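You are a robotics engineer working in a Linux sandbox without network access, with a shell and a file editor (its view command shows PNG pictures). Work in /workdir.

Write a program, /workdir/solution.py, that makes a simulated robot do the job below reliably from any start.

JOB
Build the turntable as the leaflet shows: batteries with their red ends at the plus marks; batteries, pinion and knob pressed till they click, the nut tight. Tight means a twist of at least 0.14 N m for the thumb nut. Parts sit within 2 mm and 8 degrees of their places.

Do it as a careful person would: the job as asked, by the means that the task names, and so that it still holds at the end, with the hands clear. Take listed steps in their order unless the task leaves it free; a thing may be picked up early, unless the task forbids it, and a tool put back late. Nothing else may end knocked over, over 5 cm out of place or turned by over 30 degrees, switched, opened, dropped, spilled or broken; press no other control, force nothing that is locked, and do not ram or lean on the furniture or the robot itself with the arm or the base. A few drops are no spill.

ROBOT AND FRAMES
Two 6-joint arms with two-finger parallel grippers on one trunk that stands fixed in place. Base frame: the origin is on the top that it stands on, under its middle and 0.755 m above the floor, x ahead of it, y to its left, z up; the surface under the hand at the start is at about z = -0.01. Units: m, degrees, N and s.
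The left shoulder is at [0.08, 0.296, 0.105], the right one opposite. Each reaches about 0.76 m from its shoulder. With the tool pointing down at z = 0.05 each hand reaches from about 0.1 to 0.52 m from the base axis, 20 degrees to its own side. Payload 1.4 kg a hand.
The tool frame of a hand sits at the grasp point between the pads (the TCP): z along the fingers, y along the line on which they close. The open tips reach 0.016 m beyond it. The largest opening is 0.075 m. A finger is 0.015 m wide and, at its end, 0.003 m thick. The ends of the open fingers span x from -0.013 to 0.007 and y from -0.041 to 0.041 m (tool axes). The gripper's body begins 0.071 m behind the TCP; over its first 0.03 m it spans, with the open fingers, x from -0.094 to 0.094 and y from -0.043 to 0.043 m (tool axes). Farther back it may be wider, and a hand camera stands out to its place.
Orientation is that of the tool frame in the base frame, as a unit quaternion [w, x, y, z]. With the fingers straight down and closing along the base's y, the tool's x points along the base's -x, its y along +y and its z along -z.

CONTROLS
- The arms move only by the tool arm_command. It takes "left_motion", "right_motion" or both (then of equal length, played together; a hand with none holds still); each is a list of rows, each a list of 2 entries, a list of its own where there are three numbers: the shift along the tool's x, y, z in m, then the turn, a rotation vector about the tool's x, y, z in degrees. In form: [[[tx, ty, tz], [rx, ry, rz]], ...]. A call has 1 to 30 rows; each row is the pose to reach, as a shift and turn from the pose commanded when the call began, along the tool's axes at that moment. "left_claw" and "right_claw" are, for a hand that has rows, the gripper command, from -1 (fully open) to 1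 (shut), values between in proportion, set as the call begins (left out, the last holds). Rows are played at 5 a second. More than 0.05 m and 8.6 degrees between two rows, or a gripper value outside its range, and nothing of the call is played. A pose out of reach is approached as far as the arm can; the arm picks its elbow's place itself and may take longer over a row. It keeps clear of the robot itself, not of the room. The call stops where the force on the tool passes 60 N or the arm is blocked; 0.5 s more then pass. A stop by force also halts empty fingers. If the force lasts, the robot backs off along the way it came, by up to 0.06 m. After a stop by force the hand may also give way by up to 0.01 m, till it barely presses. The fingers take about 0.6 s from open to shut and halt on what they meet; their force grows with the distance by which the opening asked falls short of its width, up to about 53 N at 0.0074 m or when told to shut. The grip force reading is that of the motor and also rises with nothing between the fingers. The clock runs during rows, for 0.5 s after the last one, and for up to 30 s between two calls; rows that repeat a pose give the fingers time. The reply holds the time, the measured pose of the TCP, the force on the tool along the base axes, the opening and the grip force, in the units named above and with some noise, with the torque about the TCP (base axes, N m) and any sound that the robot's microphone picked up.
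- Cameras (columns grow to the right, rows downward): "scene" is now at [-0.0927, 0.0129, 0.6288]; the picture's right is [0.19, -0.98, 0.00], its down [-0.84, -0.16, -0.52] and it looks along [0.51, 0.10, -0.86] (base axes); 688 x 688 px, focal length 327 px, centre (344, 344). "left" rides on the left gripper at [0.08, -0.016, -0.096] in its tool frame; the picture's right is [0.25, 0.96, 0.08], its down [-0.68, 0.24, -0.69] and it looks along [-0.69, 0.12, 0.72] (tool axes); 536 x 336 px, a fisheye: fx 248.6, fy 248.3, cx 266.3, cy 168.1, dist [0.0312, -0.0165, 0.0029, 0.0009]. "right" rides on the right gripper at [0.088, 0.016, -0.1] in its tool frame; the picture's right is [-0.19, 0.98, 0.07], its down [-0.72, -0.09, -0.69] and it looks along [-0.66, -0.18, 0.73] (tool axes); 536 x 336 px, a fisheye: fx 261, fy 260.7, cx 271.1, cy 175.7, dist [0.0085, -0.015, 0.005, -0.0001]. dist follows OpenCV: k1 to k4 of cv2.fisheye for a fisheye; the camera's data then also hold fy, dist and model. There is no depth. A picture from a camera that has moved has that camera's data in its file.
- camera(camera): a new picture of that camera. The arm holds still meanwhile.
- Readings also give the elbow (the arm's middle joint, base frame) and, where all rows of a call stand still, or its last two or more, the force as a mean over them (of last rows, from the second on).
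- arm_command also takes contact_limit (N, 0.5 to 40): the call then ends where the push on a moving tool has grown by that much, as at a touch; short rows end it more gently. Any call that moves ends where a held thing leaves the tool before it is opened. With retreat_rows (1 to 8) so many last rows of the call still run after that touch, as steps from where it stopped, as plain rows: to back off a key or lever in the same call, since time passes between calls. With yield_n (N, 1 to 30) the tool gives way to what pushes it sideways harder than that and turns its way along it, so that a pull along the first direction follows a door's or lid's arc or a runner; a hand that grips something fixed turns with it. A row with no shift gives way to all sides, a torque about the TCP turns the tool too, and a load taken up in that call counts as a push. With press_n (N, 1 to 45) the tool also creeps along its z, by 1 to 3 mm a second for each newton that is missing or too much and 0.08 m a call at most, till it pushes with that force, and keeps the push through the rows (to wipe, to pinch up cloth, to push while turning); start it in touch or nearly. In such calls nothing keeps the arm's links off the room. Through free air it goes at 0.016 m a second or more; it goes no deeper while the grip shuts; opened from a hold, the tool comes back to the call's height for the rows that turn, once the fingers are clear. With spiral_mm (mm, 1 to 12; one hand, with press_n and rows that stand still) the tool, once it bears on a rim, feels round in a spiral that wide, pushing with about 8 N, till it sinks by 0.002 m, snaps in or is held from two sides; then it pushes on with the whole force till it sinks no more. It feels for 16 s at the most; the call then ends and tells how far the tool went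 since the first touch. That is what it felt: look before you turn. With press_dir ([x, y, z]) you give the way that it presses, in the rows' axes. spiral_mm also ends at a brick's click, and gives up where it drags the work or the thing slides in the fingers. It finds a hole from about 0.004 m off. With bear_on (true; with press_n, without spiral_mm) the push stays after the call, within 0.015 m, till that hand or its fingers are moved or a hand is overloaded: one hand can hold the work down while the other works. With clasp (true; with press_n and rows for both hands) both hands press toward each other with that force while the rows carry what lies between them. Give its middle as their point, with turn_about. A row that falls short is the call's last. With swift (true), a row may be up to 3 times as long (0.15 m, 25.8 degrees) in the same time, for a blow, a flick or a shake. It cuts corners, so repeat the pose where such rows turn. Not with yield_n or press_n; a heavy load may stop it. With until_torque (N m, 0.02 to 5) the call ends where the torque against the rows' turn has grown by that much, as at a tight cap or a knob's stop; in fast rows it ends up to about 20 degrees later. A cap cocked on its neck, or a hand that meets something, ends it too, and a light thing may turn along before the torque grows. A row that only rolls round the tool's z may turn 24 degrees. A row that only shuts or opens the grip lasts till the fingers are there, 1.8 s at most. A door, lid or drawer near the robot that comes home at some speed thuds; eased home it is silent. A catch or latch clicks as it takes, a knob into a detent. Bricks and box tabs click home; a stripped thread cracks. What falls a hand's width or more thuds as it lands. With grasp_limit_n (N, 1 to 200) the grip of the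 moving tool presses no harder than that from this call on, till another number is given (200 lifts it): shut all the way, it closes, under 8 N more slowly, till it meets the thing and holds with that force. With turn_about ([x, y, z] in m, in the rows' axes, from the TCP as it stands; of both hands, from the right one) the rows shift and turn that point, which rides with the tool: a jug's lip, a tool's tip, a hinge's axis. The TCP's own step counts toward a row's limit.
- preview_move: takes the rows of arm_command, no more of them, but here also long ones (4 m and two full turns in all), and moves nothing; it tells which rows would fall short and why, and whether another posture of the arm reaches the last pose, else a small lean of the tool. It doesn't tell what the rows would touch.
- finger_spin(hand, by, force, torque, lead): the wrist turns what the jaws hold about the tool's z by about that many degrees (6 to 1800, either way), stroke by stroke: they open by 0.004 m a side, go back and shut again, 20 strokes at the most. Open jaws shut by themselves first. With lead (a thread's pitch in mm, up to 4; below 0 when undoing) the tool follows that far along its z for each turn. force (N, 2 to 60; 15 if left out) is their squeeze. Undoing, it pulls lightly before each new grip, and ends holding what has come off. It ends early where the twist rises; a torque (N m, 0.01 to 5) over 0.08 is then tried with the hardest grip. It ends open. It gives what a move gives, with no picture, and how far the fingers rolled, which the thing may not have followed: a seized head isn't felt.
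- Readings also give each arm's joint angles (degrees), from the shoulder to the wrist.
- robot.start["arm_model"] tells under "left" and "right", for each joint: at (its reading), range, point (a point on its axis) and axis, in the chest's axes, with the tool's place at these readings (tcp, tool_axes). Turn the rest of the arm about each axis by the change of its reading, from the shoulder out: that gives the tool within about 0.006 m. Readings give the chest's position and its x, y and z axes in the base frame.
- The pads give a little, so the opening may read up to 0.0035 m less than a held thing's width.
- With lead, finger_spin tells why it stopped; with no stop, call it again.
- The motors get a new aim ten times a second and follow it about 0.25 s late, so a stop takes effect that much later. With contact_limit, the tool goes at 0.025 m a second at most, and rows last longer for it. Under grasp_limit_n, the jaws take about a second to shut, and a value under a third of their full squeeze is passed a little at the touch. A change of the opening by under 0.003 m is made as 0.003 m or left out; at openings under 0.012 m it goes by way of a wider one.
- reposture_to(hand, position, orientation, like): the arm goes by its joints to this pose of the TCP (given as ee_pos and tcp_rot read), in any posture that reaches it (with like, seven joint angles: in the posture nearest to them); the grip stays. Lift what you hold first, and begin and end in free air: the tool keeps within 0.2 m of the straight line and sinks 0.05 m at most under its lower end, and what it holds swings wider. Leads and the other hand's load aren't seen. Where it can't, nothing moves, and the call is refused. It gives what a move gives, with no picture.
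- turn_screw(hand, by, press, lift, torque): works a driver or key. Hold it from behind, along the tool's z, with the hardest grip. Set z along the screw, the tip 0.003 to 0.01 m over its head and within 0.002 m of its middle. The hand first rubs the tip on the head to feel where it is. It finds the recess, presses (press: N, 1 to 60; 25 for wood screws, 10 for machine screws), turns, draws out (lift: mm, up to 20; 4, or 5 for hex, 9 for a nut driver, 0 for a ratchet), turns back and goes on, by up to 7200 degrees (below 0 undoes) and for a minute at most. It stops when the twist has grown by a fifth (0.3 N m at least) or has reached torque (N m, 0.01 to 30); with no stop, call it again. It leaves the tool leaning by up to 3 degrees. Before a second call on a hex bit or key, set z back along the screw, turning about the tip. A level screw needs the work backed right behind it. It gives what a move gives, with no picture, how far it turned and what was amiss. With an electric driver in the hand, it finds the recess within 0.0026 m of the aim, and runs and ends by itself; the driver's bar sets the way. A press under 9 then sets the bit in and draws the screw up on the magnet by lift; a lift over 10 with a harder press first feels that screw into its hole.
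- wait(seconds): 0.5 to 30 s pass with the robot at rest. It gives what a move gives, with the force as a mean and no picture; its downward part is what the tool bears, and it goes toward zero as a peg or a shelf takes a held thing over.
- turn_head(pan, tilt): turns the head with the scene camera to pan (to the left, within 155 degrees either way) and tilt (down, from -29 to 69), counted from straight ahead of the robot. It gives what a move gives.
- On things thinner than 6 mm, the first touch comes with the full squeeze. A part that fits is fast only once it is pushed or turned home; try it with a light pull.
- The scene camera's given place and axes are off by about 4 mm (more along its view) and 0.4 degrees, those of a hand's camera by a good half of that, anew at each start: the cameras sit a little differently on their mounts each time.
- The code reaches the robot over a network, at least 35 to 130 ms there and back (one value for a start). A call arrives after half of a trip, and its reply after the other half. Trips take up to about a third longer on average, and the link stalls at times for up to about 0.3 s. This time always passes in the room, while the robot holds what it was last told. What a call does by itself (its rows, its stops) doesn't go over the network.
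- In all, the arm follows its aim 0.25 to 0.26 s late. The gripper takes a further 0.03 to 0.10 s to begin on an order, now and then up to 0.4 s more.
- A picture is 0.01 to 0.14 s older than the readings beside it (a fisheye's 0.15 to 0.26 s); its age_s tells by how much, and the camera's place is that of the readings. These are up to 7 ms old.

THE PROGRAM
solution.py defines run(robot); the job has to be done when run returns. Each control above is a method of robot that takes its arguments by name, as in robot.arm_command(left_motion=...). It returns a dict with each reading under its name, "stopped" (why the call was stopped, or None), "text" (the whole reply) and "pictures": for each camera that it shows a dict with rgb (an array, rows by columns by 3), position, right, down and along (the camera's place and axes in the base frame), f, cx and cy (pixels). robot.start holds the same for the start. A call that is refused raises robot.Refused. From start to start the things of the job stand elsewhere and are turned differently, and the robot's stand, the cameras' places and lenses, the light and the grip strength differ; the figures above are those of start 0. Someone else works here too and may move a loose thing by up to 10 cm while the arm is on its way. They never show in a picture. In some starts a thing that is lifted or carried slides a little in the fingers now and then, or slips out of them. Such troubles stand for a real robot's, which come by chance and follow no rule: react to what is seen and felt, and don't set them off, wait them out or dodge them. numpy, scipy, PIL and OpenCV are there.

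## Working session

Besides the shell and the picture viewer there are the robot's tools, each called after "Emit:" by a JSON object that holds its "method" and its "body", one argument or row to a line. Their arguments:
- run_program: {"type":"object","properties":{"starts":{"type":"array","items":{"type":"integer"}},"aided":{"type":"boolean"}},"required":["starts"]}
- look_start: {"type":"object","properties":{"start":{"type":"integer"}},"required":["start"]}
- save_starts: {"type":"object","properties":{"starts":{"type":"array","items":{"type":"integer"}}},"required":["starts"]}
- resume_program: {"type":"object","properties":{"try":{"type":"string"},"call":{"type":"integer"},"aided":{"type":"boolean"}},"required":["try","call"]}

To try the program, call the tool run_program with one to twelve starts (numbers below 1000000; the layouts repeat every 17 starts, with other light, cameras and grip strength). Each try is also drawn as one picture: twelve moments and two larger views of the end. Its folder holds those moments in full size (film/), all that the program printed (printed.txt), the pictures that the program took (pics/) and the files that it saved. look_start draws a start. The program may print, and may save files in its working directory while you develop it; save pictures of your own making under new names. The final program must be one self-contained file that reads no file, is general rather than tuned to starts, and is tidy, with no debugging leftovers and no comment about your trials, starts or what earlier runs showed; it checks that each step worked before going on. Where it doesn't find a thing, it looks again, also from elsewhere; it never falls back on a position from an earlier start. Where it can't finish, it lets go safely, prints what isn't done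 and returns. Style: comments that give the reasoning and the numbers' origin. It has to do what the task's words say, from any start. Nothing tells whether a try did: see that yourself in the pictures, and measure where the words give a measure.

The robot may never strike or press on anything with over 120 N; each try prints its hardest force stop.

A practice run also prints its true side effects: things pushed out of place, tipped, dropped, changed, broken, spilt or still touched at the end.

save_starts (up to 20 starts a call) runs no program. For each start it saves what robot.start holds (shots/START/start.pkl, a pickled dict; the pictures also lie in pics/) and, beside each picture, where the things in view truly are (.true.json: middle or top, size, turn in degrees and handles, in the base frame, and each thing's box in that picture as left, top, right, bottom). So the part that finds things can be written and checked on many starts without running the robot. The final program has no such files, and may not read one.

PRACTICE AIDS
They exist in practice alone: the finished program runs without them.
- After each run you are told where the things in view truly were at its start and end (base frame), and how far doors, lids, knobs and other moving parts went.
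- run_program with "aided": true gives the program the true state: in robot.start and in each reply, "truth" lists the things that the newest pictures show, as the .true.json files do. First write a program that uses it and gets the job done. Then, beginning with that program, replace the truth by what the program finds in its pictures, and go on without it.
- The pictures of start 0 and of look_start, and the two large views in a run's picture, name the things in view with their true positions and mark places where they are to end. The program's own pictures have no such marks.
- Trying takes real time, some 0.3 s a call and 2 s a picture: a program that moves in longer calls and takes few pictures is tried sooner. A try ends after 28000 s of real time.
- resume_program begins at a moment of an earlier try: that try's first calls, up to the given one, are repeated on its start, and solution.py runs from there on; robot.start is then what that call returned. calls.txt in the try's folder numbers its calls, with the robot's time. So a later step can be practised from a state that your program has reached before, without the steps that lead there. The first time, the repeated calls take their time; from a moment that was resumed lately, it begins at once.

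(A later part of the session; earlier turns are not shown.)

```bash
cd /workdir && cat dev/lib.py dev/hook.py dev/exp.py dev/exp2.py dev/off.py dev/tf.py dev/tf.sh dev/l dev/lp solution.py
```

```text
# dev access to the sources as one namespace
import glob,os,sys,pickle,time,json
os.environ.setdefault('OPENBLAS_NUM_THREADS','1')
for _f in sorted(glob.glob('/workdir/src/*.py'))+['/workdir/dev/hook.py']: exec(compile(open(_f).read(),_f,'exec'))
campose=camera_pose;readpose=read_pose
def spy(robot,n=0):
    global SPY
    SPY=Spy(robot,n);return SPY
def shots(f):
    f=open(f,'rb');out=[]
    while True:
        try: out.append(pickle.load(f))
        except Exception: return out
def save(f,rgb):
    if rgb.dtype!=np.uint8: rgb=np.clip(rgb*255,0,255).astype(np.uint8)
    cv2.imwrite(f,rgb[...,::-1] if rgb.ndim==3 else rgb)
def draw(pic,items,size=420,pad=14,box=None,text=None,both=False):
    """items: list of pixel arrays"""
    allp=np.vstack(items) if box is None else np.array(box,float)
    if not len(allp): allp=np.array([[0,0],[536,336]])
    c=(allp.min(0)+allp.max(0))/2;h=(allp.max(0)-allp.min(0)).max()/2+pad;k=size/(2*h)
    M=np.array([[k,0,size/2-k*c[0]],[0,k,size/2-k*c[1]]])
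    im=np.clip(cv2.warpAffine(pic.rgb,M,(size,size),flags=cv2.INTER_CUBIC)*255,0,255).astype(np.uint8);raw=im.copy()
    for px,col in zip(items,[(0,255,0),(255,0,255),(0,255,255),(255,255,0)]*9):
        for p in px: cv2.circle(im,tuple(((p*k+M[:,2])*16).astype(int).tolist()),12,col,-1,cv2.LINE_AA,4)
    if text: cv2.putText(im,text,(3,14),0,.45,(255,255,0),1)
    return np.hstack([raw,im]) if both else im
def tile(ims,cols):
    ims=list(ims)
    while len(ims)%cols: ims.append(np.zeros_like(ims[0]))
    return np.vstack([np.hstack(ims[k:k+cols]) for k in range(0,len(ims),cols)])
exec(compile(open('/workdir/dev/exp.py').read(),'exp.py','exec'))
exec(compile(open('/workdir/dev/exp2.py').read(),'exp2.py','exec'))
# dev harness: logging, call counting, checkpoints
import sys,pickle,time,os
np.set_printoptions(precision=2,suppress=True,linewidth=220)
_KNOWN=('t:','left_','right_','chest','left joints','right joints','head pan')
class Spy:
    def __init__(s,robot,n=0):
        s.r=robot;s.start=robot.start;s.Refused=robot.Refused;s.n=n;s.truth=robot.start.get('truth');s.log=open('log.txt','w',buffering=1);s.t=0;s.last=robot.start;s.shots=open('shots.pk','wb')
    def __getattr__(s,name):
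        f=getattr(s.r,name)
        def call(**kw):
            d=f(**kw);s.n+=1
            if name=='camera':
                s.truth=d.get('truth');p=dict(d['pictures'][kw['camera']]);p.update(cam=kw['camera'],n=s.n,truth=s.truth,read={k:v for k,v in s.last.items() if k not in('pictures','truth','text')});pickle.dump(p,s.shots);s.shots.flush()
                print(f'  #{s.n} camera {kw["camera"]}',file=s.log);return d
            if name=='preview_move': print(f'  #{s.n} preview',d['text'].replace('\n',' | ')[:300],file=s.log);return d
            s.last=d;s.t=d['t']
            side=kw.get('hand') or ('right' if 'right_motion' in kw else 'left');rows=kw.get(side+'_motion')
            o={k.replace(side+'_',''):(round(v,2) if isinstance(v,float) else np.round(v,2).tolist() if isinstance(v,list) else v) for k,v in kw.items() if 'motion' not in k}
            extra=' | '.join(l for l in d['text'].split('\n') if l and not l.startswith(_KNOWN) and not l.startswith('truth'))
            print(f'  #{s.n} t{d["t"]} {side[0]} {name if not rows else len(rows)}',np.round(np.array(rows[-1][0])*1e3,1) if rows else '',o or '','->',np.array(d[side+'_ee_pos'])*1e3,'F',d[side+'_wrist_force'],'w',round(d[side+'_gripper_width']*1e3,1),d[side+'_gripper_force'],d['stopped'] or '',extra[:400],file=s.log)
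            return d
        return call
def log(*a): print(*a,file=SPY.log)
def true_pose_of(t,kind):
    if kind is BATTERY: return shift(*t['centre'])@turn(z=t['yaw'])@turn(y=90)@shift(z=-.025)
    h={'motor':32,'pinion':12,'blue gear':14,'yellow gear':14,'red gear':17.5,'ball post':45.5,'platter':22,'speed knob':16,'thumb nut':15}[kind.name]
    return shift(*t['centre'])@turn(z=t['yaw'])@shift(z=-h/2e3)
def overlay(name,pic,bodies,others=(),centre=None,half=70,size=560):
    pts=[Outline(pic,b[0],b[1],[*others,*[c for c in bodies if c is not b]]).pixels for b in bodies]
    c=pic.pixels(np.array(centre));k=size/(2*half);M=np.array([[k,0,size/2-k*c[0]],[0,k,size/2-k*c[1]]])
    im=np.clip(cv2.warpAffine(pic.rgb,M,(size,size),flags=cv2.INTER_CUBIC)*255,0,255).astype(np.uint8)
    for px,col in zip(pts,[(0,255,0),(255,0,255),(0,255,255),(255,255,0)]*9):
        for p in px: cv2.circle(im,tuple(((p*k+M[:,2])*16).astype(int).tolist()),12,col,-1,cv2.LINE_AA,4)
    im=np.ascontiguousarray(im[::-1,::-1]);cv2.putText(im,f'{SPY.n} {name}',(3,14),0,.5,(255,255,0),1)
    cv2.imwrite(f'o{SPY.n:04d}_{name.replace(" ","_")}.jpg',im[...,::-1])
def checkpoint(tag,state):
    for a in state['arms']: a.robot=None
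    pickle.dump(state,open(f'ck{SPY.n}.pkl','wb'))
    for a in state['arms']: a.robot=SPY
    log('CHECKPOINT',tag,SPY.n)
KINDS_BY_NAME={k.name:k for k in list(globals().values()) if isinstance(k,Kind)}
def _kind(n): return KINDS_BY_NAME[n]
Kind.__reduce__=lambda s:(_kind,(s.name,)) if KINDS_BY_NAME[s.name] is s else (Kind,(s.name,s.solids,s.width,s.top,s.depth,s.square))
# experiments; executed in lib's namespace
KINDS={k.name:k for k in(BATTERY,MOTOR,PINION,BLUE_GEAR,YELLOW_GEAR,RED_GEAR,POST,PLATTER,KNOB,NUT)}
def setup(robot):
    room=Room();L=Arm(robot,'left',room);R=Arm(robot,'right',room)
    T=robot.start['truth']
    for t in T:
        if t['name'] in KINDS: room.parts.append(Part(KINDS[t['name']],true_pose_of(t,KINDS[t['name']]),None))
    calibrate_mount(L);calibrate_mount(R)
    L.follow(L.swing_through([L.pose,placed(DOWN,[.2,.42,.14]),placed(DOWN,[.27,.18,.14])]));L.look()
    h=[t for t in T+robot.truth if t['name']=='turntable housing'][0]
    room.housing=shift(*h['centre'][:2],h['foot_top_z'][0])@turn(z=h['yaw']+90);room.solids=housing_solids((-1,-1,-1));log('true housing',h)
    room.fixtures=apply(room.housing,[(.028+.15*a,y,.265*a) for a in np.linspace(0,1,25) for y in np.linspace(.11,.53,40)])
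    calibrate_links(L,10,True)
    log('H',room.housing.pose[:3,3]*1e3,L.gains)
    return dict(arms=[L,R],room=room)
def grip_pose(kind,lean,along=None):
    """tool in part frame"""
    if kind is BATTERY: s=25 if along is None else along
    else: s=kind.top-kind.depth+5*np.cos(np.radians(lean))+7*abs(np.sin(np.radians(lean)))
    return shift(z=s*MM)@DOWN@turn(y=lean)@shift(z=-.011)
def best_pose(arm,part,pose,grip,width,spins=None,extra=lambda t:0):
    sp=Space(arm,part);c=[]
    for phi in (range(0,360,6 if part.kind is BATTERY else 10) if spins is None else spins):
        t=pose@turn(z=phi)@grip
        if t[2,2]>-.7: continue
        c.append((sp.cost(t,width)+.3*(arm.links.joints(t)[5]/100)**2+(angle_between(t[:3,2],-UP)/20)**2+extra(t),phi,t))
    b=min(c,key=lambda x:x[0]);log('pose cost',round(b[0],2),b[1],'gap',round(sp.gap(b[2],width)*1e3,1),'tilt',angle_between(b[2][:3,2],-UP).round(),arm.links.joints(b[2]));return b
def see(arm,part,pic,doubt,reach=0,name='see'):
    others=[arm.hand,*arm.room.bodies(part)];g=part.pose
    if length(g[:2,3]-arm.room.housing.pose[:2,3])<.2: others.append((arm.room.solids,arm.room.housing))
    f=Fit(pic,part.kind.solids,g,doubt,others,(6,4,2.5),slid(pic,part.kind.solids,g,others,reach) if reach else g)
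    log(name,part.kind.name,'world',(f.pose[:3,3]-g[:3,3])*1e3,difference(g,f.pose)[3:],round(f.support,2),f.count)
    part.pose=f.pose;part.doubt=np.linalg.inv(f.weight+np.linalg.inv(doubt))
    overlay(name,pic,[(part.kind.solids,f.pose),(arm.room.solids,arm.room.housing)],[arm.hand,*arm.room.bodies(part)],part.middle,200 if part.kind is PLATTER else 70)
    return f
def truth_of(part):
    c=[t for t in SPY.truth or [] if t['name']==part.kind.name]
    if c:
        t=min(c,key=lambda t:length(t['centre']-part.middle));h=[t for t in SPY.truth if t['name']=='turntable housing']
        rel=apply(inverse(shift(*h[0]['centre'][:2],h[0]['foot_top_z'][0])@turn(z=h[0]['yaw']+90)),t['centre'])*1e3 if h else None
        log('TRUTH',t['name'],t['centre'],t['yaw'],t['tilt'],t['foot_top_z'],'in housing',rel,h and (h[0]['centre'],h[0]['yaw']))
def pick(arm,part,leans=(0,),extra=lambda t:0):
    k=part.kind;w=k.width+14
    _,phi,t,g=min([(*best_pose(arm,part,part.pose,grip_pose(k,a),w,(0,90,180,270) if k is RED_GEAR else None,extra),grip_pose(k,a)) for a in leans],key=lambda x:x[0])
    G=turn(z=phi)@g
    side=max([shift(z=.06)@t@shift(y=y) for y in(-.05,.05)],key=lambda p:-Space(arm).cost(p,w,.02))
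    arm.travel(side);arm.open(w);see(arm,part,arm.look(),spread(4,2,.5,.5 if k is BATTERY else 2,part.pose),12)
    arm.slide(shift(z=.04)@part.pose@G);see(arm,part,arm.look(),part.doubt+spread(.5,.5,.2,2,part.pose))
    arm.settle(shift(z=.012+k.depth*MM*(k is not BATTERY)/2)@part.pose@G,1);arm.settle(part.pose@G,.8,3)
    see(arm,part,arm.look(),part.doubt+spread(.5,.5,.2,1,part.pose));truth_of(part)
    arm.play([arm.pose]*5,0)
    arm.grip=inverse(arm.pose)@part.pose;arm.grip[1,3]-=apply(arm.grip,UP*k.height/2)[1];arm.held=part
    arm.slide(shift(z=.04)@arm.pose)
    in_hand(arm,arm.look());truth_of(part)
def in_hand(arm,pic):
    part=arm.held;part.pose=arm.pose@arm.grip;A=np.kron(np.eye(2),arm.grip[:3,:3])
    see(arm,part,pic,A.T@np.diag(np.square([1.5,.7,.5,.5,1,.5]))@A,name='held');arm.grip=inverse(arm.pose)@part.pose;log('grip',apply(arm.grip,UP*part.kind.height/2)*1e3,arm.grip[:3,2])
def above(arm,seat,rise,spins=None,extra=lambda t:0):
    part=arm.held;room=arm.room
    _,phi,t=best_pose(arm,part,room.housing.pose@seat,inverse(arm.grip),part.kind.width+5,spins,extra);seat=seat@turn(z=phi)
    goal=lambda h:room.housing.pose@shift(z=h)@seat@inverse(arm.grip)
    arm.travel(goal(rise+.022));arm.settle(goal(rise+.017),1.2,3)
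    return goal,seat
def peck(arm,goal,entry,offset=(0,0),tol=.45):
    part=arm.held;room=arm.room
    def pt(): return apply(arm.grip,UP*(.025 if part.kind is BATTERY else 0))
    def tgt(h): return apply(goal(h),pt())+np.r_[offset,0]*MM
    for h in(12,9,6):
        e=arm.steer(pt(),tgt(entry+h*MM));log('    e',h,e*1e3)
    arm.play([arm.pose]);pic=arm.look();H=sight_housing(arm,pic)
    if H is not None: room.place_housing(H)
    in_hand(arm,pic)
    for i,h in enumerate((4,2.5,2,2,2,2,2,2,2,2,2,2)):
        e=arm.steer(pt(),tgt(entry+h*MM));log('    e',h,e*1e3)
        if i and length(e[:2])<tol*MM: break
    for h in(0,-2,-4):
        e=arm.steer(pt(),tgt(entry+h*MM));log('    e',h,e*1e3)
    return pt()
def report(arm,part,seat):
    pic=arm.look();H=sight_housing(arm,pic)
    if H is not None: arm.room.place(arm.room.housing,H)
    if arm.held: in_hand(arm,pic)
    else: see(arm,part,pic,spread(1,2,2,2,part.pose))
    log('SEAT',apply(inverse(arm.room.housing.pose),part.pose[:3,3])*1e3-seat[:3,3]*1e3,difference(arm.room.housing.pose@seat,part.pose)[3:]);truth_of(part)
def at(xy,z): return shift(xy[0]*MM,xy[1]*MM,z*MM)
def let_go(arm,seat,up=.04):
    part=arm.held;arm.held=None;arm.play([arm.pose]*3,part.kind.width+5);arm.slide(arm.pose@shift(z=-up));report(arm,part,seat);part.seat=seat
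def loose(room,kind): return [p for p in room.parts if p.kind is kind and p.seat is None]
def resume(robot,f):
    n=int(f.split('ck')[-1][:-4]);r=spy(robot,n);st=pickle.load(open('/workdir/runs/'+f,'rb'))
    for p in st['room'].parts: p.kind=_kind(p.kind.name)
    for a in st['arms']: a.robot=r;a.note(r.start)
    return r,st

def fit_in(L,st,part,seat,entry,forces,leans=(0,),spins=None):
    if not L.held: pick(L,part,leans)
    goal,seat=above(L,seat,entry,spins);checkpoint('above',st)
    pt=peck(L,goal,entry);report(L,part,seat);checkpoint('pecked',st)
    for f in forces:
        rest=shift(z=goal(0)[2,3]-L.pose[2,3])@L.pose
        if f: L.press(rest,pt,-f*UP)
        else: L.slide(rest,.004)
        log(difference(goal(0),L.pose));report(L,part,seat)
        if 'heard' in L.reply['text']: break
    let_go(L,seat,.05);checkpoint('done',st)
def peckmap(L,room,xy,entry,n=45,R=1.6,centre=(0,0)):
    part=L.held;out=[]
    pic=L.look();room.place_housing(sight_housing(L,pic));in_hand(L,pic);pt=L.grip[:3,3].copy();G=L.grip.copy()
    for i in range(n):
        o=np.array(centre)+R*np.sqrt(i/n)*np.array([np.cos(i*2.4),np.sin(i*2.4)])
        tg=lambda h:apply(room.housing,np.r_[np.array(xy)+o,entry+h]*MM)
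        rel=lambda:apply(inverse(room.housing.pose),apply(L.pose,pt))*1e3-np.r_[xy,entry]
        tr=[]
        for h in(7,4,2,0,-2): L.steer(pt,tg(h));tr.append(rel())
        F=L.force[2];L.play([L.pose]);pic=L.look();H=sight_housing(L,pic)
        v=apply(inverse(H),apply(L.pose,pt))*1e3-np.r_[xy,entry]
        t=[t for t in SPY.truth if t['name']==part.kind.name][0]
        log('PECK',i,o,tr[2],tr[3],tr[4],'vis',v,F,t['centre'],t['tilt']);out.append((o,tr,v,F,t['centre']))
    pickle.dump(out,open('pecks.pkl','wb'));L.steer(pt,tg(12));in_hand(L,L.look())
def measure(arm,xy,entry):
    room=arm.room;pic=arm.look();H=sight_housing(arm,pic)
    if H is not None: room.place_housing(H)
    in_hand(arm,pic)
    return apply(inverse(room.housing.pose),arm.held.pose[:3,3])*1e3-np.r_[xy,entry],pic
def peck2(arm,xy,entry,n=30,stop=True,deep=5):
    room=arm.room;part=arm.held
    off,pic=measure(arm,xy,entry);log('start',off)
    g=np.stack(np.meshgrid(*[np.arange(-4,4.1,.25)]*2),-1);belief=1/(1+(g**2).sum(-1)/1.)**2
    side=np.cross(UP,unit((arm.pose[:3,3]-arm.links.base)*[1,1,0]))
    move=np.r_[0,0,-deep]-off;aim=np.zeros(2)
    for i in range(n):
        end=shift(*room.housing.pose[:3,:3]@move*MM)@arm.pose
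        arm.play([shift(*(h*UP+s*side)*MM)@end for h,s in((10,0),(16,0),(17,4),(14,2),(11,0),(8,0),(5,0),(2.5,0),(0,0),(0,0))])
        rd=(arm.pose[:3,3]-end[:3,3])*1e3;F=arm.force[2]
        off,pic=measure(arm,xy,entry);raw=off.copy()
        t=[t for t in SPY.truth if t['name']==part.kind.name];t=min(t,key=lambda t:length(t['centre']-part.middle))
        if off[2]<-2.5:
            log('PECK IN',i,aim,raw,rd,F,t['centre'],t['tilt'])
            if stop: return True
            move=np.zeros(3);continue
        ray=unit(part.pose[:3,3]-pic.eye);d=-off[2]/ray[2]*ray
        arm.grip=inverse(arm.pose)@shift(*d*MM)@part.pose;off=off+d@room.housing.pose[:3,:3]
        log('PECK   ',i,aim,off[:2],'raw',raw,rd,F,t['centre'],t['tilt'])
        belief*=1-.7*np.exp(-((g-off[:2])**2).sum(-1)/.5)
        last=aim;aim=g.reshape(-1,2)[cv2.GaussianBlur(belief,(0,0),2).argmax()]
        move=np.r_[aim-last+(1 if i==0 else .6)*(last-off[:2]),0]
def peck3(arm,xy,entry,n=25,deep=4.5):
    room=arm.room;part=arm.held
    off,pic=measure(arm,xy,entry);log('start',off)
    g=np.stack(np.meshgrid(*[np.arange(-4,4.1,.25)]*2),-1);belief=1/(1+(g**2).sum(-1)/1.)**2
    side=np.cross(UP,unit((arm.pose[:3,3]-arm.links.base)*[1,1,0]))
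    def stroke(move):
        end=shift(*room.housing.pose[:3,:3]@move*MM)@arm.pose
        arm.play([shift(*(h*UP+s*side)*MM)@end for h,s in((10,0),(16,0),(17,4),(14,2),(11,0),(8,0),(5,0),(2.5,0),(0,0),(0,0))])
    rel=lambda:apply(inverse(room.housing.pose),part.pose[:3,3])*1e3-np.r_[xy,entry]
    stroke([0,0,4]-off);off,pic=measure(arm,xy,entry);log('PECK hover',off)
    move=[0,0,-2]-off;aim=np.zeros(2)
    for i in range(n):
        stroke(move);lag=0;zs=[rel()[2]];land=rel()
        while lag<1.7 and zs[-1]>-deep:
            arm.play([shift(z=-.0025)@arm.pose]*2);zs.append(rel()[2]);lag+=2.5+zs[-1]-zs[-2]
        F=arm.force[2];off,pic=measure(arm,xy,entry);raw=off.copy()
        t=[t for t in SPY.truth if t['name']==part.kind.name];t=min(t,key=lambda t:length(t['centre']-part.middle))
        if off[2]<-deep+1:
            log('PECK IN',i,aim,land,raw,np.array(zs),F,t['centre'],t['tilt']);return True
        ray=unit(part.pose[:3,3]-pic.eye);d=-off[2]/ray[2]*ray
        arm.grip=inverse(arm.pose)@shift(*d*MM)@part.pose;off=off+d@room.housing.pose[:3,:3]
        log('PECK   ',i,aim,off[:2],'raw',raw,np.array(zs),F,t['centre'],t['tilt'])
        belief*=1-.7*np.exp(-((g-off[:2])**2).sum(-1)/.5)
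        last=aim;aim=g.reshape(-1,2)[cv2.GaussianBlur(belief,(0,0),2).argmax()]
        move=np.r_[aim-last+(1 if i==0 else .6)*(last-off[:2]),lag]
def put(L,st,part,xy,z,entry,forces=(),spins=None,tag='',release=True):
    if not L.held: pick(L,part)
    seat=at(xy,z);above(L,seat,(entry-z)*MM,spins);checkpoint('above '+tag,st)
    if not peck3(L,xy,entry): raise Trouble(tag)
    checkpoint('in '+tag,st);room=L.room
    rel=lambda:apply(inverse(room.housing.pose),part.pose[:3,3])*1e3-np.r_[xy,z]
    lag=0
    while lag<3:
        r=rel();L.play([shift(*room.housing.pose[:3,:3]@np.r_[-.5*r[:2],-3]*MM)@L.pose]*2);lag=max(0,lag+3+rel()[2]-r[2]);log('SINK',rel(),lag,L.force)
    L.play([shift(z=lag*MM)@L.pose]*2);report(L,part,seat)
    for f in forces:
        L.press(L.pose,L.grip[:3,3],-f*UP);h='heard' in L.reply['text'];log('PRESS',f,h);report(L,part,seat)
        if h: break
    if release: let_go(L,seat,.05)
    checkpoint('done '+tag,st)
# experiments on the new core
def convert(st):
    old=st['room'];room=Room();room.housing=Part(Kind('housing',housing_solids((-1,)*3),square=True),old.housing@shift(z=MM))
    room.parts=[room.housing]+old.parts;room.fixtures=old.fixtures;room.level=room.housing.pose[2,3]
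    for p in old.parts:
        if p.seat is not None: p.seat=shift(z=-MM)@p.seat
        if p.kind is RED_GEAR: p.seat=placed(turn(z=heading((inverse(old.housing)@p.pose)[:3,0])),p.seat[:3,3])
    H=shift(.334,.18,0)@turn(z=4)
    room.walls=np.array([np.r_[n,-n@H[:3,3]-d] for n,d in((H[:3,0],.177),(-H[:3,1],.595),(H[:3,1],.595))])
    st['room']=room
    for a in st['arms']: a.room=room
    return st
def resume(robot,f):
    n=int(f.split('ck')[-1][:-4]);r=spy(robot,n);st=pickle.load(open('/workdir/runs/'+f,'rb'))
    if not isinstance(st['room'].housing,Part): convert(st)
    for a in st['arms']: a.robot=r;a.note(r.start)
    return r,st
def see(arm,part,pic,doubt,reach=0,name='see'):
    f=sight(arm,part,pic,doubt,reach);part.pose=f.pose;part.doubt=f.doubt;h=arm.room.housing
    overlay(name,pic,[(part.kind.solids,f.pose),(h.kind.solids,h.pose)],[arm.hand,*[(p.kind.solids,p.pose) for p in arm.room.parts if p is not part and p is not h]],part.middle,240 if part.kind is PLATTER else 70)
    return f
def sight_housing(arm,pic):
    f=sight(arm,arm.room.housing,pic,spread(2,2,.4,.4));return f.pose if f.support>.55 and f.count>40 else None
def measure(arm,xy,entry):
    room=arm.room;pic=arm.look();H=sight_housing(arm,pic)
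    if H is not None: room.place(room.housing,H)
    in_hand(arm,pic)
    return apply(inverse(room.housing.pose),arm.held.pose[:3,3])*1e3-np.r_[xy,entry],pic
def lower(arm,dist):
    lag=0;z0=arm.pose[2,3]
    while lag<3.5 and z0-arm.pose[2,3]<dist:
        z=arm.pose[2,3];arm.play([shift(z=-.004)@arm.pose]*2);lag=max(0,lag*.7+4+(arm.pose[2,3]-z)/MM);log('SINK',arm.pose[2,3],lag,arm.force)
    arm.play([shift(z=lag*MM)@arm.pose]*2)
def ferry(R,part,xy,z):
    pick(R,part);_,phi,t=best_pose(R,part,shift(*xy,z),inverse(R.grip),part.kind.width+14)
    R.travel(shift(z=.05)@t);R.slide(shift(z=.016)@t);lower(R,.04);R.held=None;R.open(part.kind.width+14);R.slide(shift(z=.06)@R.pose)
    see(R,part,R.look(),spread(3,3,2,3));truth_of(part)
# offline helpers
import sys;sys.path.insert(0,'/workdir/dev')
import lib
from lib import *
class _S: log=open('/tmp/off.log','w',buffering=1);n=0;truth=None
lib.SPY=_S
def load(d,ck=None):
    f=sorted(glob.glob(d+'/ck*.pkl'),key=lambda f:int(f.split('ck')[-1][:-4]))[-1] if ck is None else f'{d}/ck{ck}.pkl'
    st=pickle.load(open(f,'rb'));sh=shots(d+'/shots.pk');T={}
    for s in sh:
        for t in s['truth'] or []:
            k=(t['name'],)+tuple(np.round(t['centre'],3))
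            if not any(o[0]==k[0] and length(np.array(o[1:])-k[1:])<.005 for o in T): T[k]=t
    A={a.side:a for a in st['arms']}
    return st,A,sh,list(T.values())
def named(T,n): return [t for t in T if t['name']==n]
def true_housing(T):
    h=named(T,'turntable housing')[0];l=named(T,'turntable leaflet')[0]
    yaw=heading(np.array(l['centre'])-h['centre'])-heading([.125,.3195])
    return shift(*h['centre'][:2],h['foot_top_z'][0])@turn(z=yaw)
def true_board(T): return true_housing(T)@shift(.05,-.043)
def dirs(n): return sorted(glob.glob(f'/workdir/runs/{n}_*'),key=lambda d:int(d.split('start')[1]))
def survey_data(d):
    st,A,sh,T=load(d);room=st['room'];room.parts=[room.board,Part(FEET,np.eye(4))]+[p for p in room.parts if p.kind.name in('housing','platter')]
    return st,A,room,T,[A[s['cam']].develop(s) for s in sh[2:]]
import sys;sys.path.insert(0,'/workdir/dev')
from off import *
KIT=[(RED_GEAR,1),(BLUE_GEAR,1),(YELLOW_GEAR,1),(BATTERY,3),(POST,4),(KNOB,1),(NUT,1),(MOTOR,1),(PINION,1)]
for d in sys.argv[1:]:
    st,A,room,T,P=survey_data('runs/030_start'+d);t0=time.time();o=[];ims=[];E=[]
    for kind,n in KIT:
        tr=named(T,kind.name);o.append(kind.name[:4].upper())
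        for i in range(n):
            m,p=search(room,kind,P)
            t=min(tr,key=lambda t:length(t['centre']-p.middle));e=length(t['centre']-p.middle)*1e3;ti=angle_between(p.pose[:3,2],UP)
            if kind is BATTERY: ti=abs(90-ti)
            o.append(f"{m:.2f}"+(f"e{e:.0f}"+(f"t{ti:.0f}/{t['tilt']}" if max(ti,t['tilt'])>4 else '') if e<25 else 'X'))
            if m<.62:
                for v in near_views(P,p.middle)[:2]: ims.append(draw(v,[Outline(v,kind.solids,sight(room,p,v,spread(2,1,.3,.3),4).pose,[v.hand,*room.beside(p,v.eye)]).pixels],200,10,text=d+' '+o[-1]))
            if e<25: room.parts.append(p);E.append((kind.name,(p.middle-t['centre'])*1e3))
    print(d,len(P),round(time.time()-t0),*o);pickle.dump((ims,E),open(f'/tmp/tf{d}.pkl','wb'));pickle.dump(st,open(f'/tmp/room{d}.pkl','wb'))
python dev/tf.py 18 47 12 15 > /tmp/o1 & python dev/tf.py 34 26 20 23 >/tmp/o2; wait; cat /tmp/o1 /tmp/o2
python - <<'F'
import sys;sys.path.insert(0,'/workdir/dev')
from off import *
D=[pickle.load(open(f,'rb')) for f in glob.glob('/tmp/tf*.pkl')];E=sum([d[1] for d in D],[])
save('/tmp/m.png',tile(sum([d[0] for d in D],[])[:36],6))
for n in dict(E): e=np.array([v for k,v in E if k==n]);print(n,e.mean(0),e.std(0))
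F
#!/bin/bash
# newest run's log from the first checkpoint on
d=$(ls -d /workdir/runs/* | tail -1); echo $d; grep -v "camera" $d/log.txt | cut -c1-${1:-260}
#!/bin/bash
/workdir/dev/l ${1:-200} | grep "PECK\|heard\|SEAT\|TRUTH\|CHECK\|PRESS\|SINK\|^pose cost" | sed 's/ (\[0.*//'
import sys;sys.path.insert(0,'/workdir/dev')
from lib import *
def run(robot):
    robot=spy(robot);room=Room();L=Arm(robot,'left',room);R=Arm(robot,'right',room);L.other=R;R.other=L;arms=[L,R]
    get_bearings(room,arms)
    checkpoint('bearings',dict(arms=arms,room=room))
    survey(room,arms,table_spots(room))
    checkpoint('survey',dict(arms=arms,room=room))
```

View /workdir/start0/pics/000_scene.png

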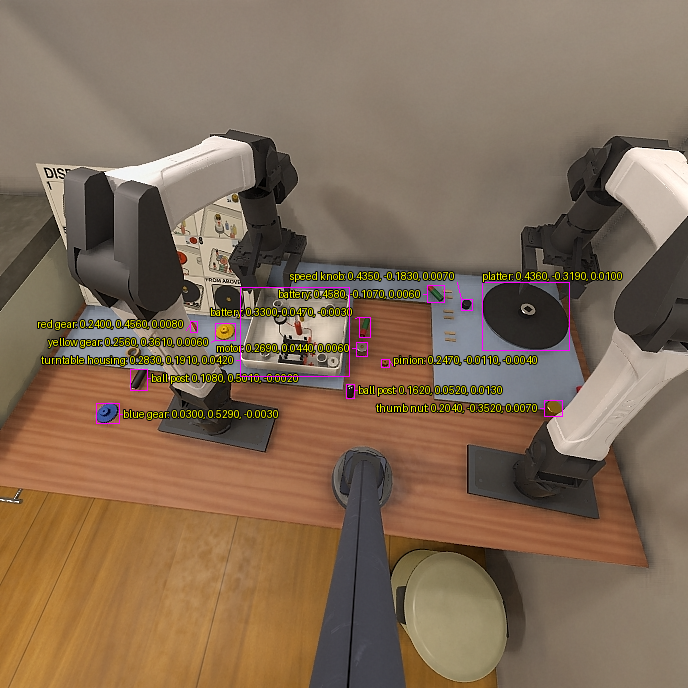

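```bash
cd /workdir && cat dev/lay.py; python dev/lay.py 0 1 3 4 5 6 7 9 11 12 13 14 15 | cut -c1-420; ls /tmp/room*.pkl; ls runs | tail -30 | tr '\n' ' '
```

```text
import pickle,json,glob,numpy as np,sys,os
np.set_printoptions(precision=3,suppress=True)
for s in sys.argv[1:]:
    if not os.path.exists(f'shots/{s}/start.pkl'): continue
    d=pickle.load(open(f'shots/{s}/start.pkl','rb'))
    p=d['pictures']['scene']
    print('==',s,int(s)%17,p['position'],p['f'],d.get('head pan, tilt'),d['left_ee_pos'],d['right_ee_pos'])
    print('  '+'; '.join(f"{t['name'][:7]} {t['centre']} {t.get('yaw')} {t.get('tilt') or ''}" for t in json.load(open(f'shots/{s}/pics/000_scene.true.json'))['things']))
== 0 0 [-0.093  0.013  0.629] 326.8 [10.8, 58.9] [0.2978, 0.2435, 0.1243] [0.3985, -0.2967, 0.1271]
  motor [0.269, 0.044, 0.006] 108.0 ; blue ge [0.03, 0.529, -0.003] -86.0 ; yellow  [0.256, 0.361, 0.006] 21.0 ; red gea [0.24, 0.456, 0.008] -11.0 ; ball po [0.162, 0.052, 0.013] 113.0 ; ball po [0.177, 0.381, 0.022] 61.0 ; ball po [0.191, 0.437, 0.022] 87.0 ; ball po [0.108, 0.501, -0.002] -89.0 90; platter [0.436, -0.319, 0.01] 137.0 ; pinion [0.247, -0.011, -0.004] -47.0 ; battery [0.458, -0.107, 0.006] 42.0 ; ba
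== 1 1 [-0.052  0.693  1.013] 720.9 None [0.304, 0.2973, 0.1311] [0.3967, -0.2969, 0.1215]
  motor [0.222, -0.169, 0.017] -23.0 ; blue ge [0.302, 0.289, 0.008] 42.0 ; yellow  [0.295, 0.52, 0.008] 59.0 ; red gea [0.312, 0.416, 0.01] 83.0 ; ball po [0.241, 0.299, 0.024] -21.0 ; ball po [0.234, 0.343, 0.024] 42.0 ; ball po [0.211, 0.423, 0.024] -79.0 ; ball po [0.16, 0.507, 0.015] 77.0 ; platter [0.431, -0.347, 0.012] 42.0 ; pinion [0.35, -0.031, -0.002] 134.0 ; battery [0.303, -0.424, 0.008] 150.0 ; battery 
== 3 3 [-0.285  0.988  1.189] 914.9 None [0.3042, 0.2969, 0.1304] [0.3867, -0.2212, 0.1216]
  motor [0.158, -0.159, 0.006] 79.0 ; blue ge [0.303, 0.336, 0.006] -69.0 ; yellow  [0.29, 0.549, 0.006] -67.0 ; red gea [0.298, 0.402, 0.008] 101.0 ; ball po [0.243, 0.348, 0.022] 74.0 ; ball po [0.22, 0.294, 0.022] -37.0 ; ball po [0.242, 0.428, 0.022] 138.0 ; ball po [0.198, 0.448, 0.022] -27.0 ; platter [0.43, -0.371, 0.01] -149.0 ; pinion [0.196, -0.208, 0.005] 2.0 ; battery [0.188, -0.03, -0.003] 109.0 ; batter
== 4 4 [-0.315  1.042  0.516] 619.5 None [0.165, 0.5398, 0.1353] [0.3035, -0.297, 0.1251]
  motor [0.298, 0.048, 0.008] -165.0 ; blue ge [0.224, 0.656, 0.008] 106.0 ; yellow  [0.284, 0.378, 0.008] 151.0 ; red gea [0.289, 0.438, 0.01] -70.0 ; ball po [0.209, 0.39, 0.024] -82.0 ; ball po [0.186, 0.419, 0.024] 13.0 ; ball po [0.206, 0.443, 0.024] 46.0 ; ball po [0.201, 0.62, 0.024] -111.0 ; platter [0.395, -0.33, 0.012] -42.0 ; pinion [0.139, -0.206, -0.002] -98.0 ; battery [0.26, -0.378, 0.009] 140.0 ; batt
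== 5 5 [-0.277  0.672  1.374] 876.7 None [0.3011, 0.2969, 0.1436] [0.3035, -0.2968, 0.1259]
  motor [0.234, -0.182, 0.019] 41.0 ; blue ge [0.269, 0.332, 0.01] 159.0 ; yellow  [0.271, 0.554, 0.01] -147.0 ; red gea [0.296, 0.383, 0.011] -20.0 ; ball po [0.206, 0.323, 0.025] 130.0 ; ball po [0.226, 0.352, 0.025] -165.0 ; ball po [0.259, 0.44, 0.025] 140.0 ; ball po [0.328, 0.48, 0.025] 90.0 ; platter [0.41, -0.394, 0.014] 140.0 ; pinion [0.252, -0.007, 0.0] -14.0 ; battery [0.368, -0.1, 0.001] 60.0 ; battery [
== 6 6 [-0.256  1.29   0.883] 945.1 None [0.3886, 0.2203, 0.1158] [0.396, -0.2967, 0.1214]
  blue ge [0.259, 0.613, 0.007] 42.0 ; yellow  [0.293, 0.357, 0.007] -92.0 ; red gea [0.279, 0.456, 0.009] 46.0 ; ball po [0.191, 0.237, 0.023] 133.0 ; ball po [0.188, 0.439, 0.023] -144.0 ; ball po [0.189, 0.394, 0.023] -131.0 ; ball po [0.186, 0.559, 0.023] 111.0 ; platter [0.448, -0.3, 0.011] 122.0 ; pinion [0.16, -0.129, -0.003] 19.0 ; battery [0.395, -0.056, -0.002] 148.0 ; battery [0.194, -0.298, 0.006] 172.0 2
== 7 7 [-0.287  1.005  0.564] 725.8 None [0.1858, 0.5388, 0.1402] [0.398, -0.2961, 0.1209]
  motor [0.215, -0.216, 0.018] 179.0 ; blue ge [0.228, 0.357, 0.009] -160.0 ; yellow  [0.181, 0.617, 0.009] -111.0 ; red gea [0.218, 0.444, 0.01] 118.0 ; ball po [0.17, 0.446, 0.025] -171.0 ; ball po [0.149, 0.238, 0.025] 152.0 ; ball po [0.172, 0.485, 0.025] -135.0 ; ball po [0.121, 0.629, 0.025] -87.0 ; platter [0.413, -0.301, 0.013] 82.0 ; pinion [0.267, -0.24, 0.008] -110.0 ; battery [0.495, -0.018, 0.009] 96.0 ;
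== 9 9 [-0.489  0.714  0.76 ] 636.3 None [0.1609, 0.5372, 0.1191] [0.3961, -0.2969, 0.122]
  motor [0.332, 0.054, 0.01] -10.0 ; blue ge [0.172, 0.65, 0.01] 82.0 ; yellow  [0.253, 0.368, 0.01] -70.0 ; red gea [0.246, 0.456, 0.011] 31.0 ; ball po [0.182, 0.372, 0.025] 116.0 ; ball po [0.176, 0.437, 0.025] 128.0 ; ball po [0.162, 0.481, 0.025] 65.0 ; ball po [0.183, 0.603, 0.025] -11.0 ; platter [0.43, -0.292, 0.014] 24.0 ; pinion [0.324, -0.13, 0.009] -8.0 ; battery [0.487, 0.024, 0.01] 4.0 ; battery [0.397,
== 11 11 [-0.374  1.18   0.93 ] 929.4 None [0.3057, 0.2965, 0.1231] [0.3037, -0.2961, 0.1255]
  motor [0.18, -0.161, 0.02] -18.0 ; blue ge [0.262, 0.625, 0.011] -67.0 ; yellow  [0.268, 0.348, 0.011] 95.0 ; red gea [0.265, 0.42, 0.013] -42.0 ; ball po [0.225, 0.36, 0.027] -55.0 ; ball po [0.165, 0.234, 0.018] 6.0 ; ball po [0.204, 0.435, 0.027] -119.0 ; ball po [0.128, 0.497, 0.018] -37.0 ; platter [0.421, -0.343, 0.015] 143.0 ; pinion [0.248, 0.02, 0.001] 7.0 ; battery [0.353, -0.021, 0.002] -10.0 ; battery [
== 12 12 [-0.636  1.203  0.621] 889.5 None [0.0855, 0.5548, 0.1386] [0.3034, -0.2974, 0.1255]
  motor [0.232, 0.018, 0.008] -53.0 ; blue ge [0.25, 0.589, 0.008] 155.0 ; yellow  [0.21, 0.385, 0.008] -78.0 ; red gea [0.248, 0.45, 0.01] -14.0 ; ball po [0.229, 0.511, 0.024] 20.0 ; ball po [0.173, 0.447, 0.024] 170.0 ; ball po [0.175, 0.542, 0.024] 88.0 ; platter [0.334, -0.337, 0.012] -12.0 ; pinion [0.153, -0.024, -0.002] 144.0 ; battery [0.438, -0.131, 0.008] 113.0 ; battery [0.297, -0.059, -0.001] 17.0 ; batt
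== 13 13 [-0.207  1.389  0.551] 945.1 None [0.3866, 0.2213, 0.134] [0.3864, -0.2218, 0.122]
  motor [0.344, -0.035, 0.01] -77.0 ; blue ge [0.128, 0.507, 0.001] -66.0 ; yellow  [0.205, 0.004, 0.001] 178.0 ; red gea [0.345, 0.389, 0.011] 173.0 ; ball po [0.244, 0.319, 0.025] -162.0 ; ball po [0.265, 0.433, 0.025] -9.0 ; ball po [0.226, 0.477, 0.001] -97.0 90; ball po [0.222, 0.509, 0.016] 165.0 ; platter [0.369, -0.355, 0.014] 26.0 ; pinion [0.384, -0.019, 0.0] -105.0 ; battery [0.52, -0.041, 0.01] -46.0 ; ba
== 14 14 [-0.08   1.008  0.754] 700.4 None [0.3866, 0.2227, 0.136] [0.3037, -0.2969, 0.126]
  motor [0.153, -0.14, 0.018] 164.0 ; blue ge [0.307, 0.362, 0.009] 53.0 ; yellow  [0.286, 0.58, 0.009] 109.0 ; red gea [0.303, 0.449, 0.01] 132.0 ; ball po [0.224, 0.37, 0.025] 99.0 ; ball po [0.251, 0.431, 0.025] 46.0 ; ball po [0.219, 0.465, 0.025] 19.0 ; ball po [0.138, 0.56, 0.016] 92.0 ; platter [0.377, -0.33, 0.013] -20.0 ; pinion [0.28, -0.067, -0.001] 178.0 ; battery [0.477, 0.066, 0.009] 91.0 ; battery [0.3
== 15 15 [-0.477  0.898  0.543] 615.3 None [0.161, 0.537, 0.1266] [0.3969, -0.2962, 0.1215]
  motor [0.298, 0.035, 0.01] 68.0 ; blue ge [0.072, 0.583, 0.001] -70.0 ; yellow  [0.236, 0.394, 0.01] 74.0 ; red gea [0.243, 0.458, 0.012] 129.0 ; ball po [0.182, 0.376, 0.026] 33.0 ; ball po [0.16, 0.412, 0.026] 126.0 ; ball po [0.149, 0.451, 0.026] 88.0 ; ball po [0.221, 0.578, 0.026] 123.0 ; platter [0.421, -0.283, 0.014] 73.0 ; pinion [0.188, -0.034, 0.0] -94.0 ; battery [0.459, 0.073, 0.01] -25.0 ; battery [0.1
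/tmp/room12.pkl
/tmp/room15.pkl
/tmp/room18.pkl
/tmp/room20.pkl
/tmp/room23.pkl
/tmp/room26.pkl
/tmp/room34.pkl
/tmp/room47.pkl
021_start15 022_start15 023_start15 024_start15 025_start15 026_start15 027_start15 028_start15 029_start0 029_start1 029_start11 029_start12 029_start13 029_start14 029_start3 029_start4 029_start5 029_start6 029_start7 029_start9 030_start12 030_start15 030_start18 030_start20 030_start23 030_start26 030_start34 030_start4 030_start47 030_start7 
```

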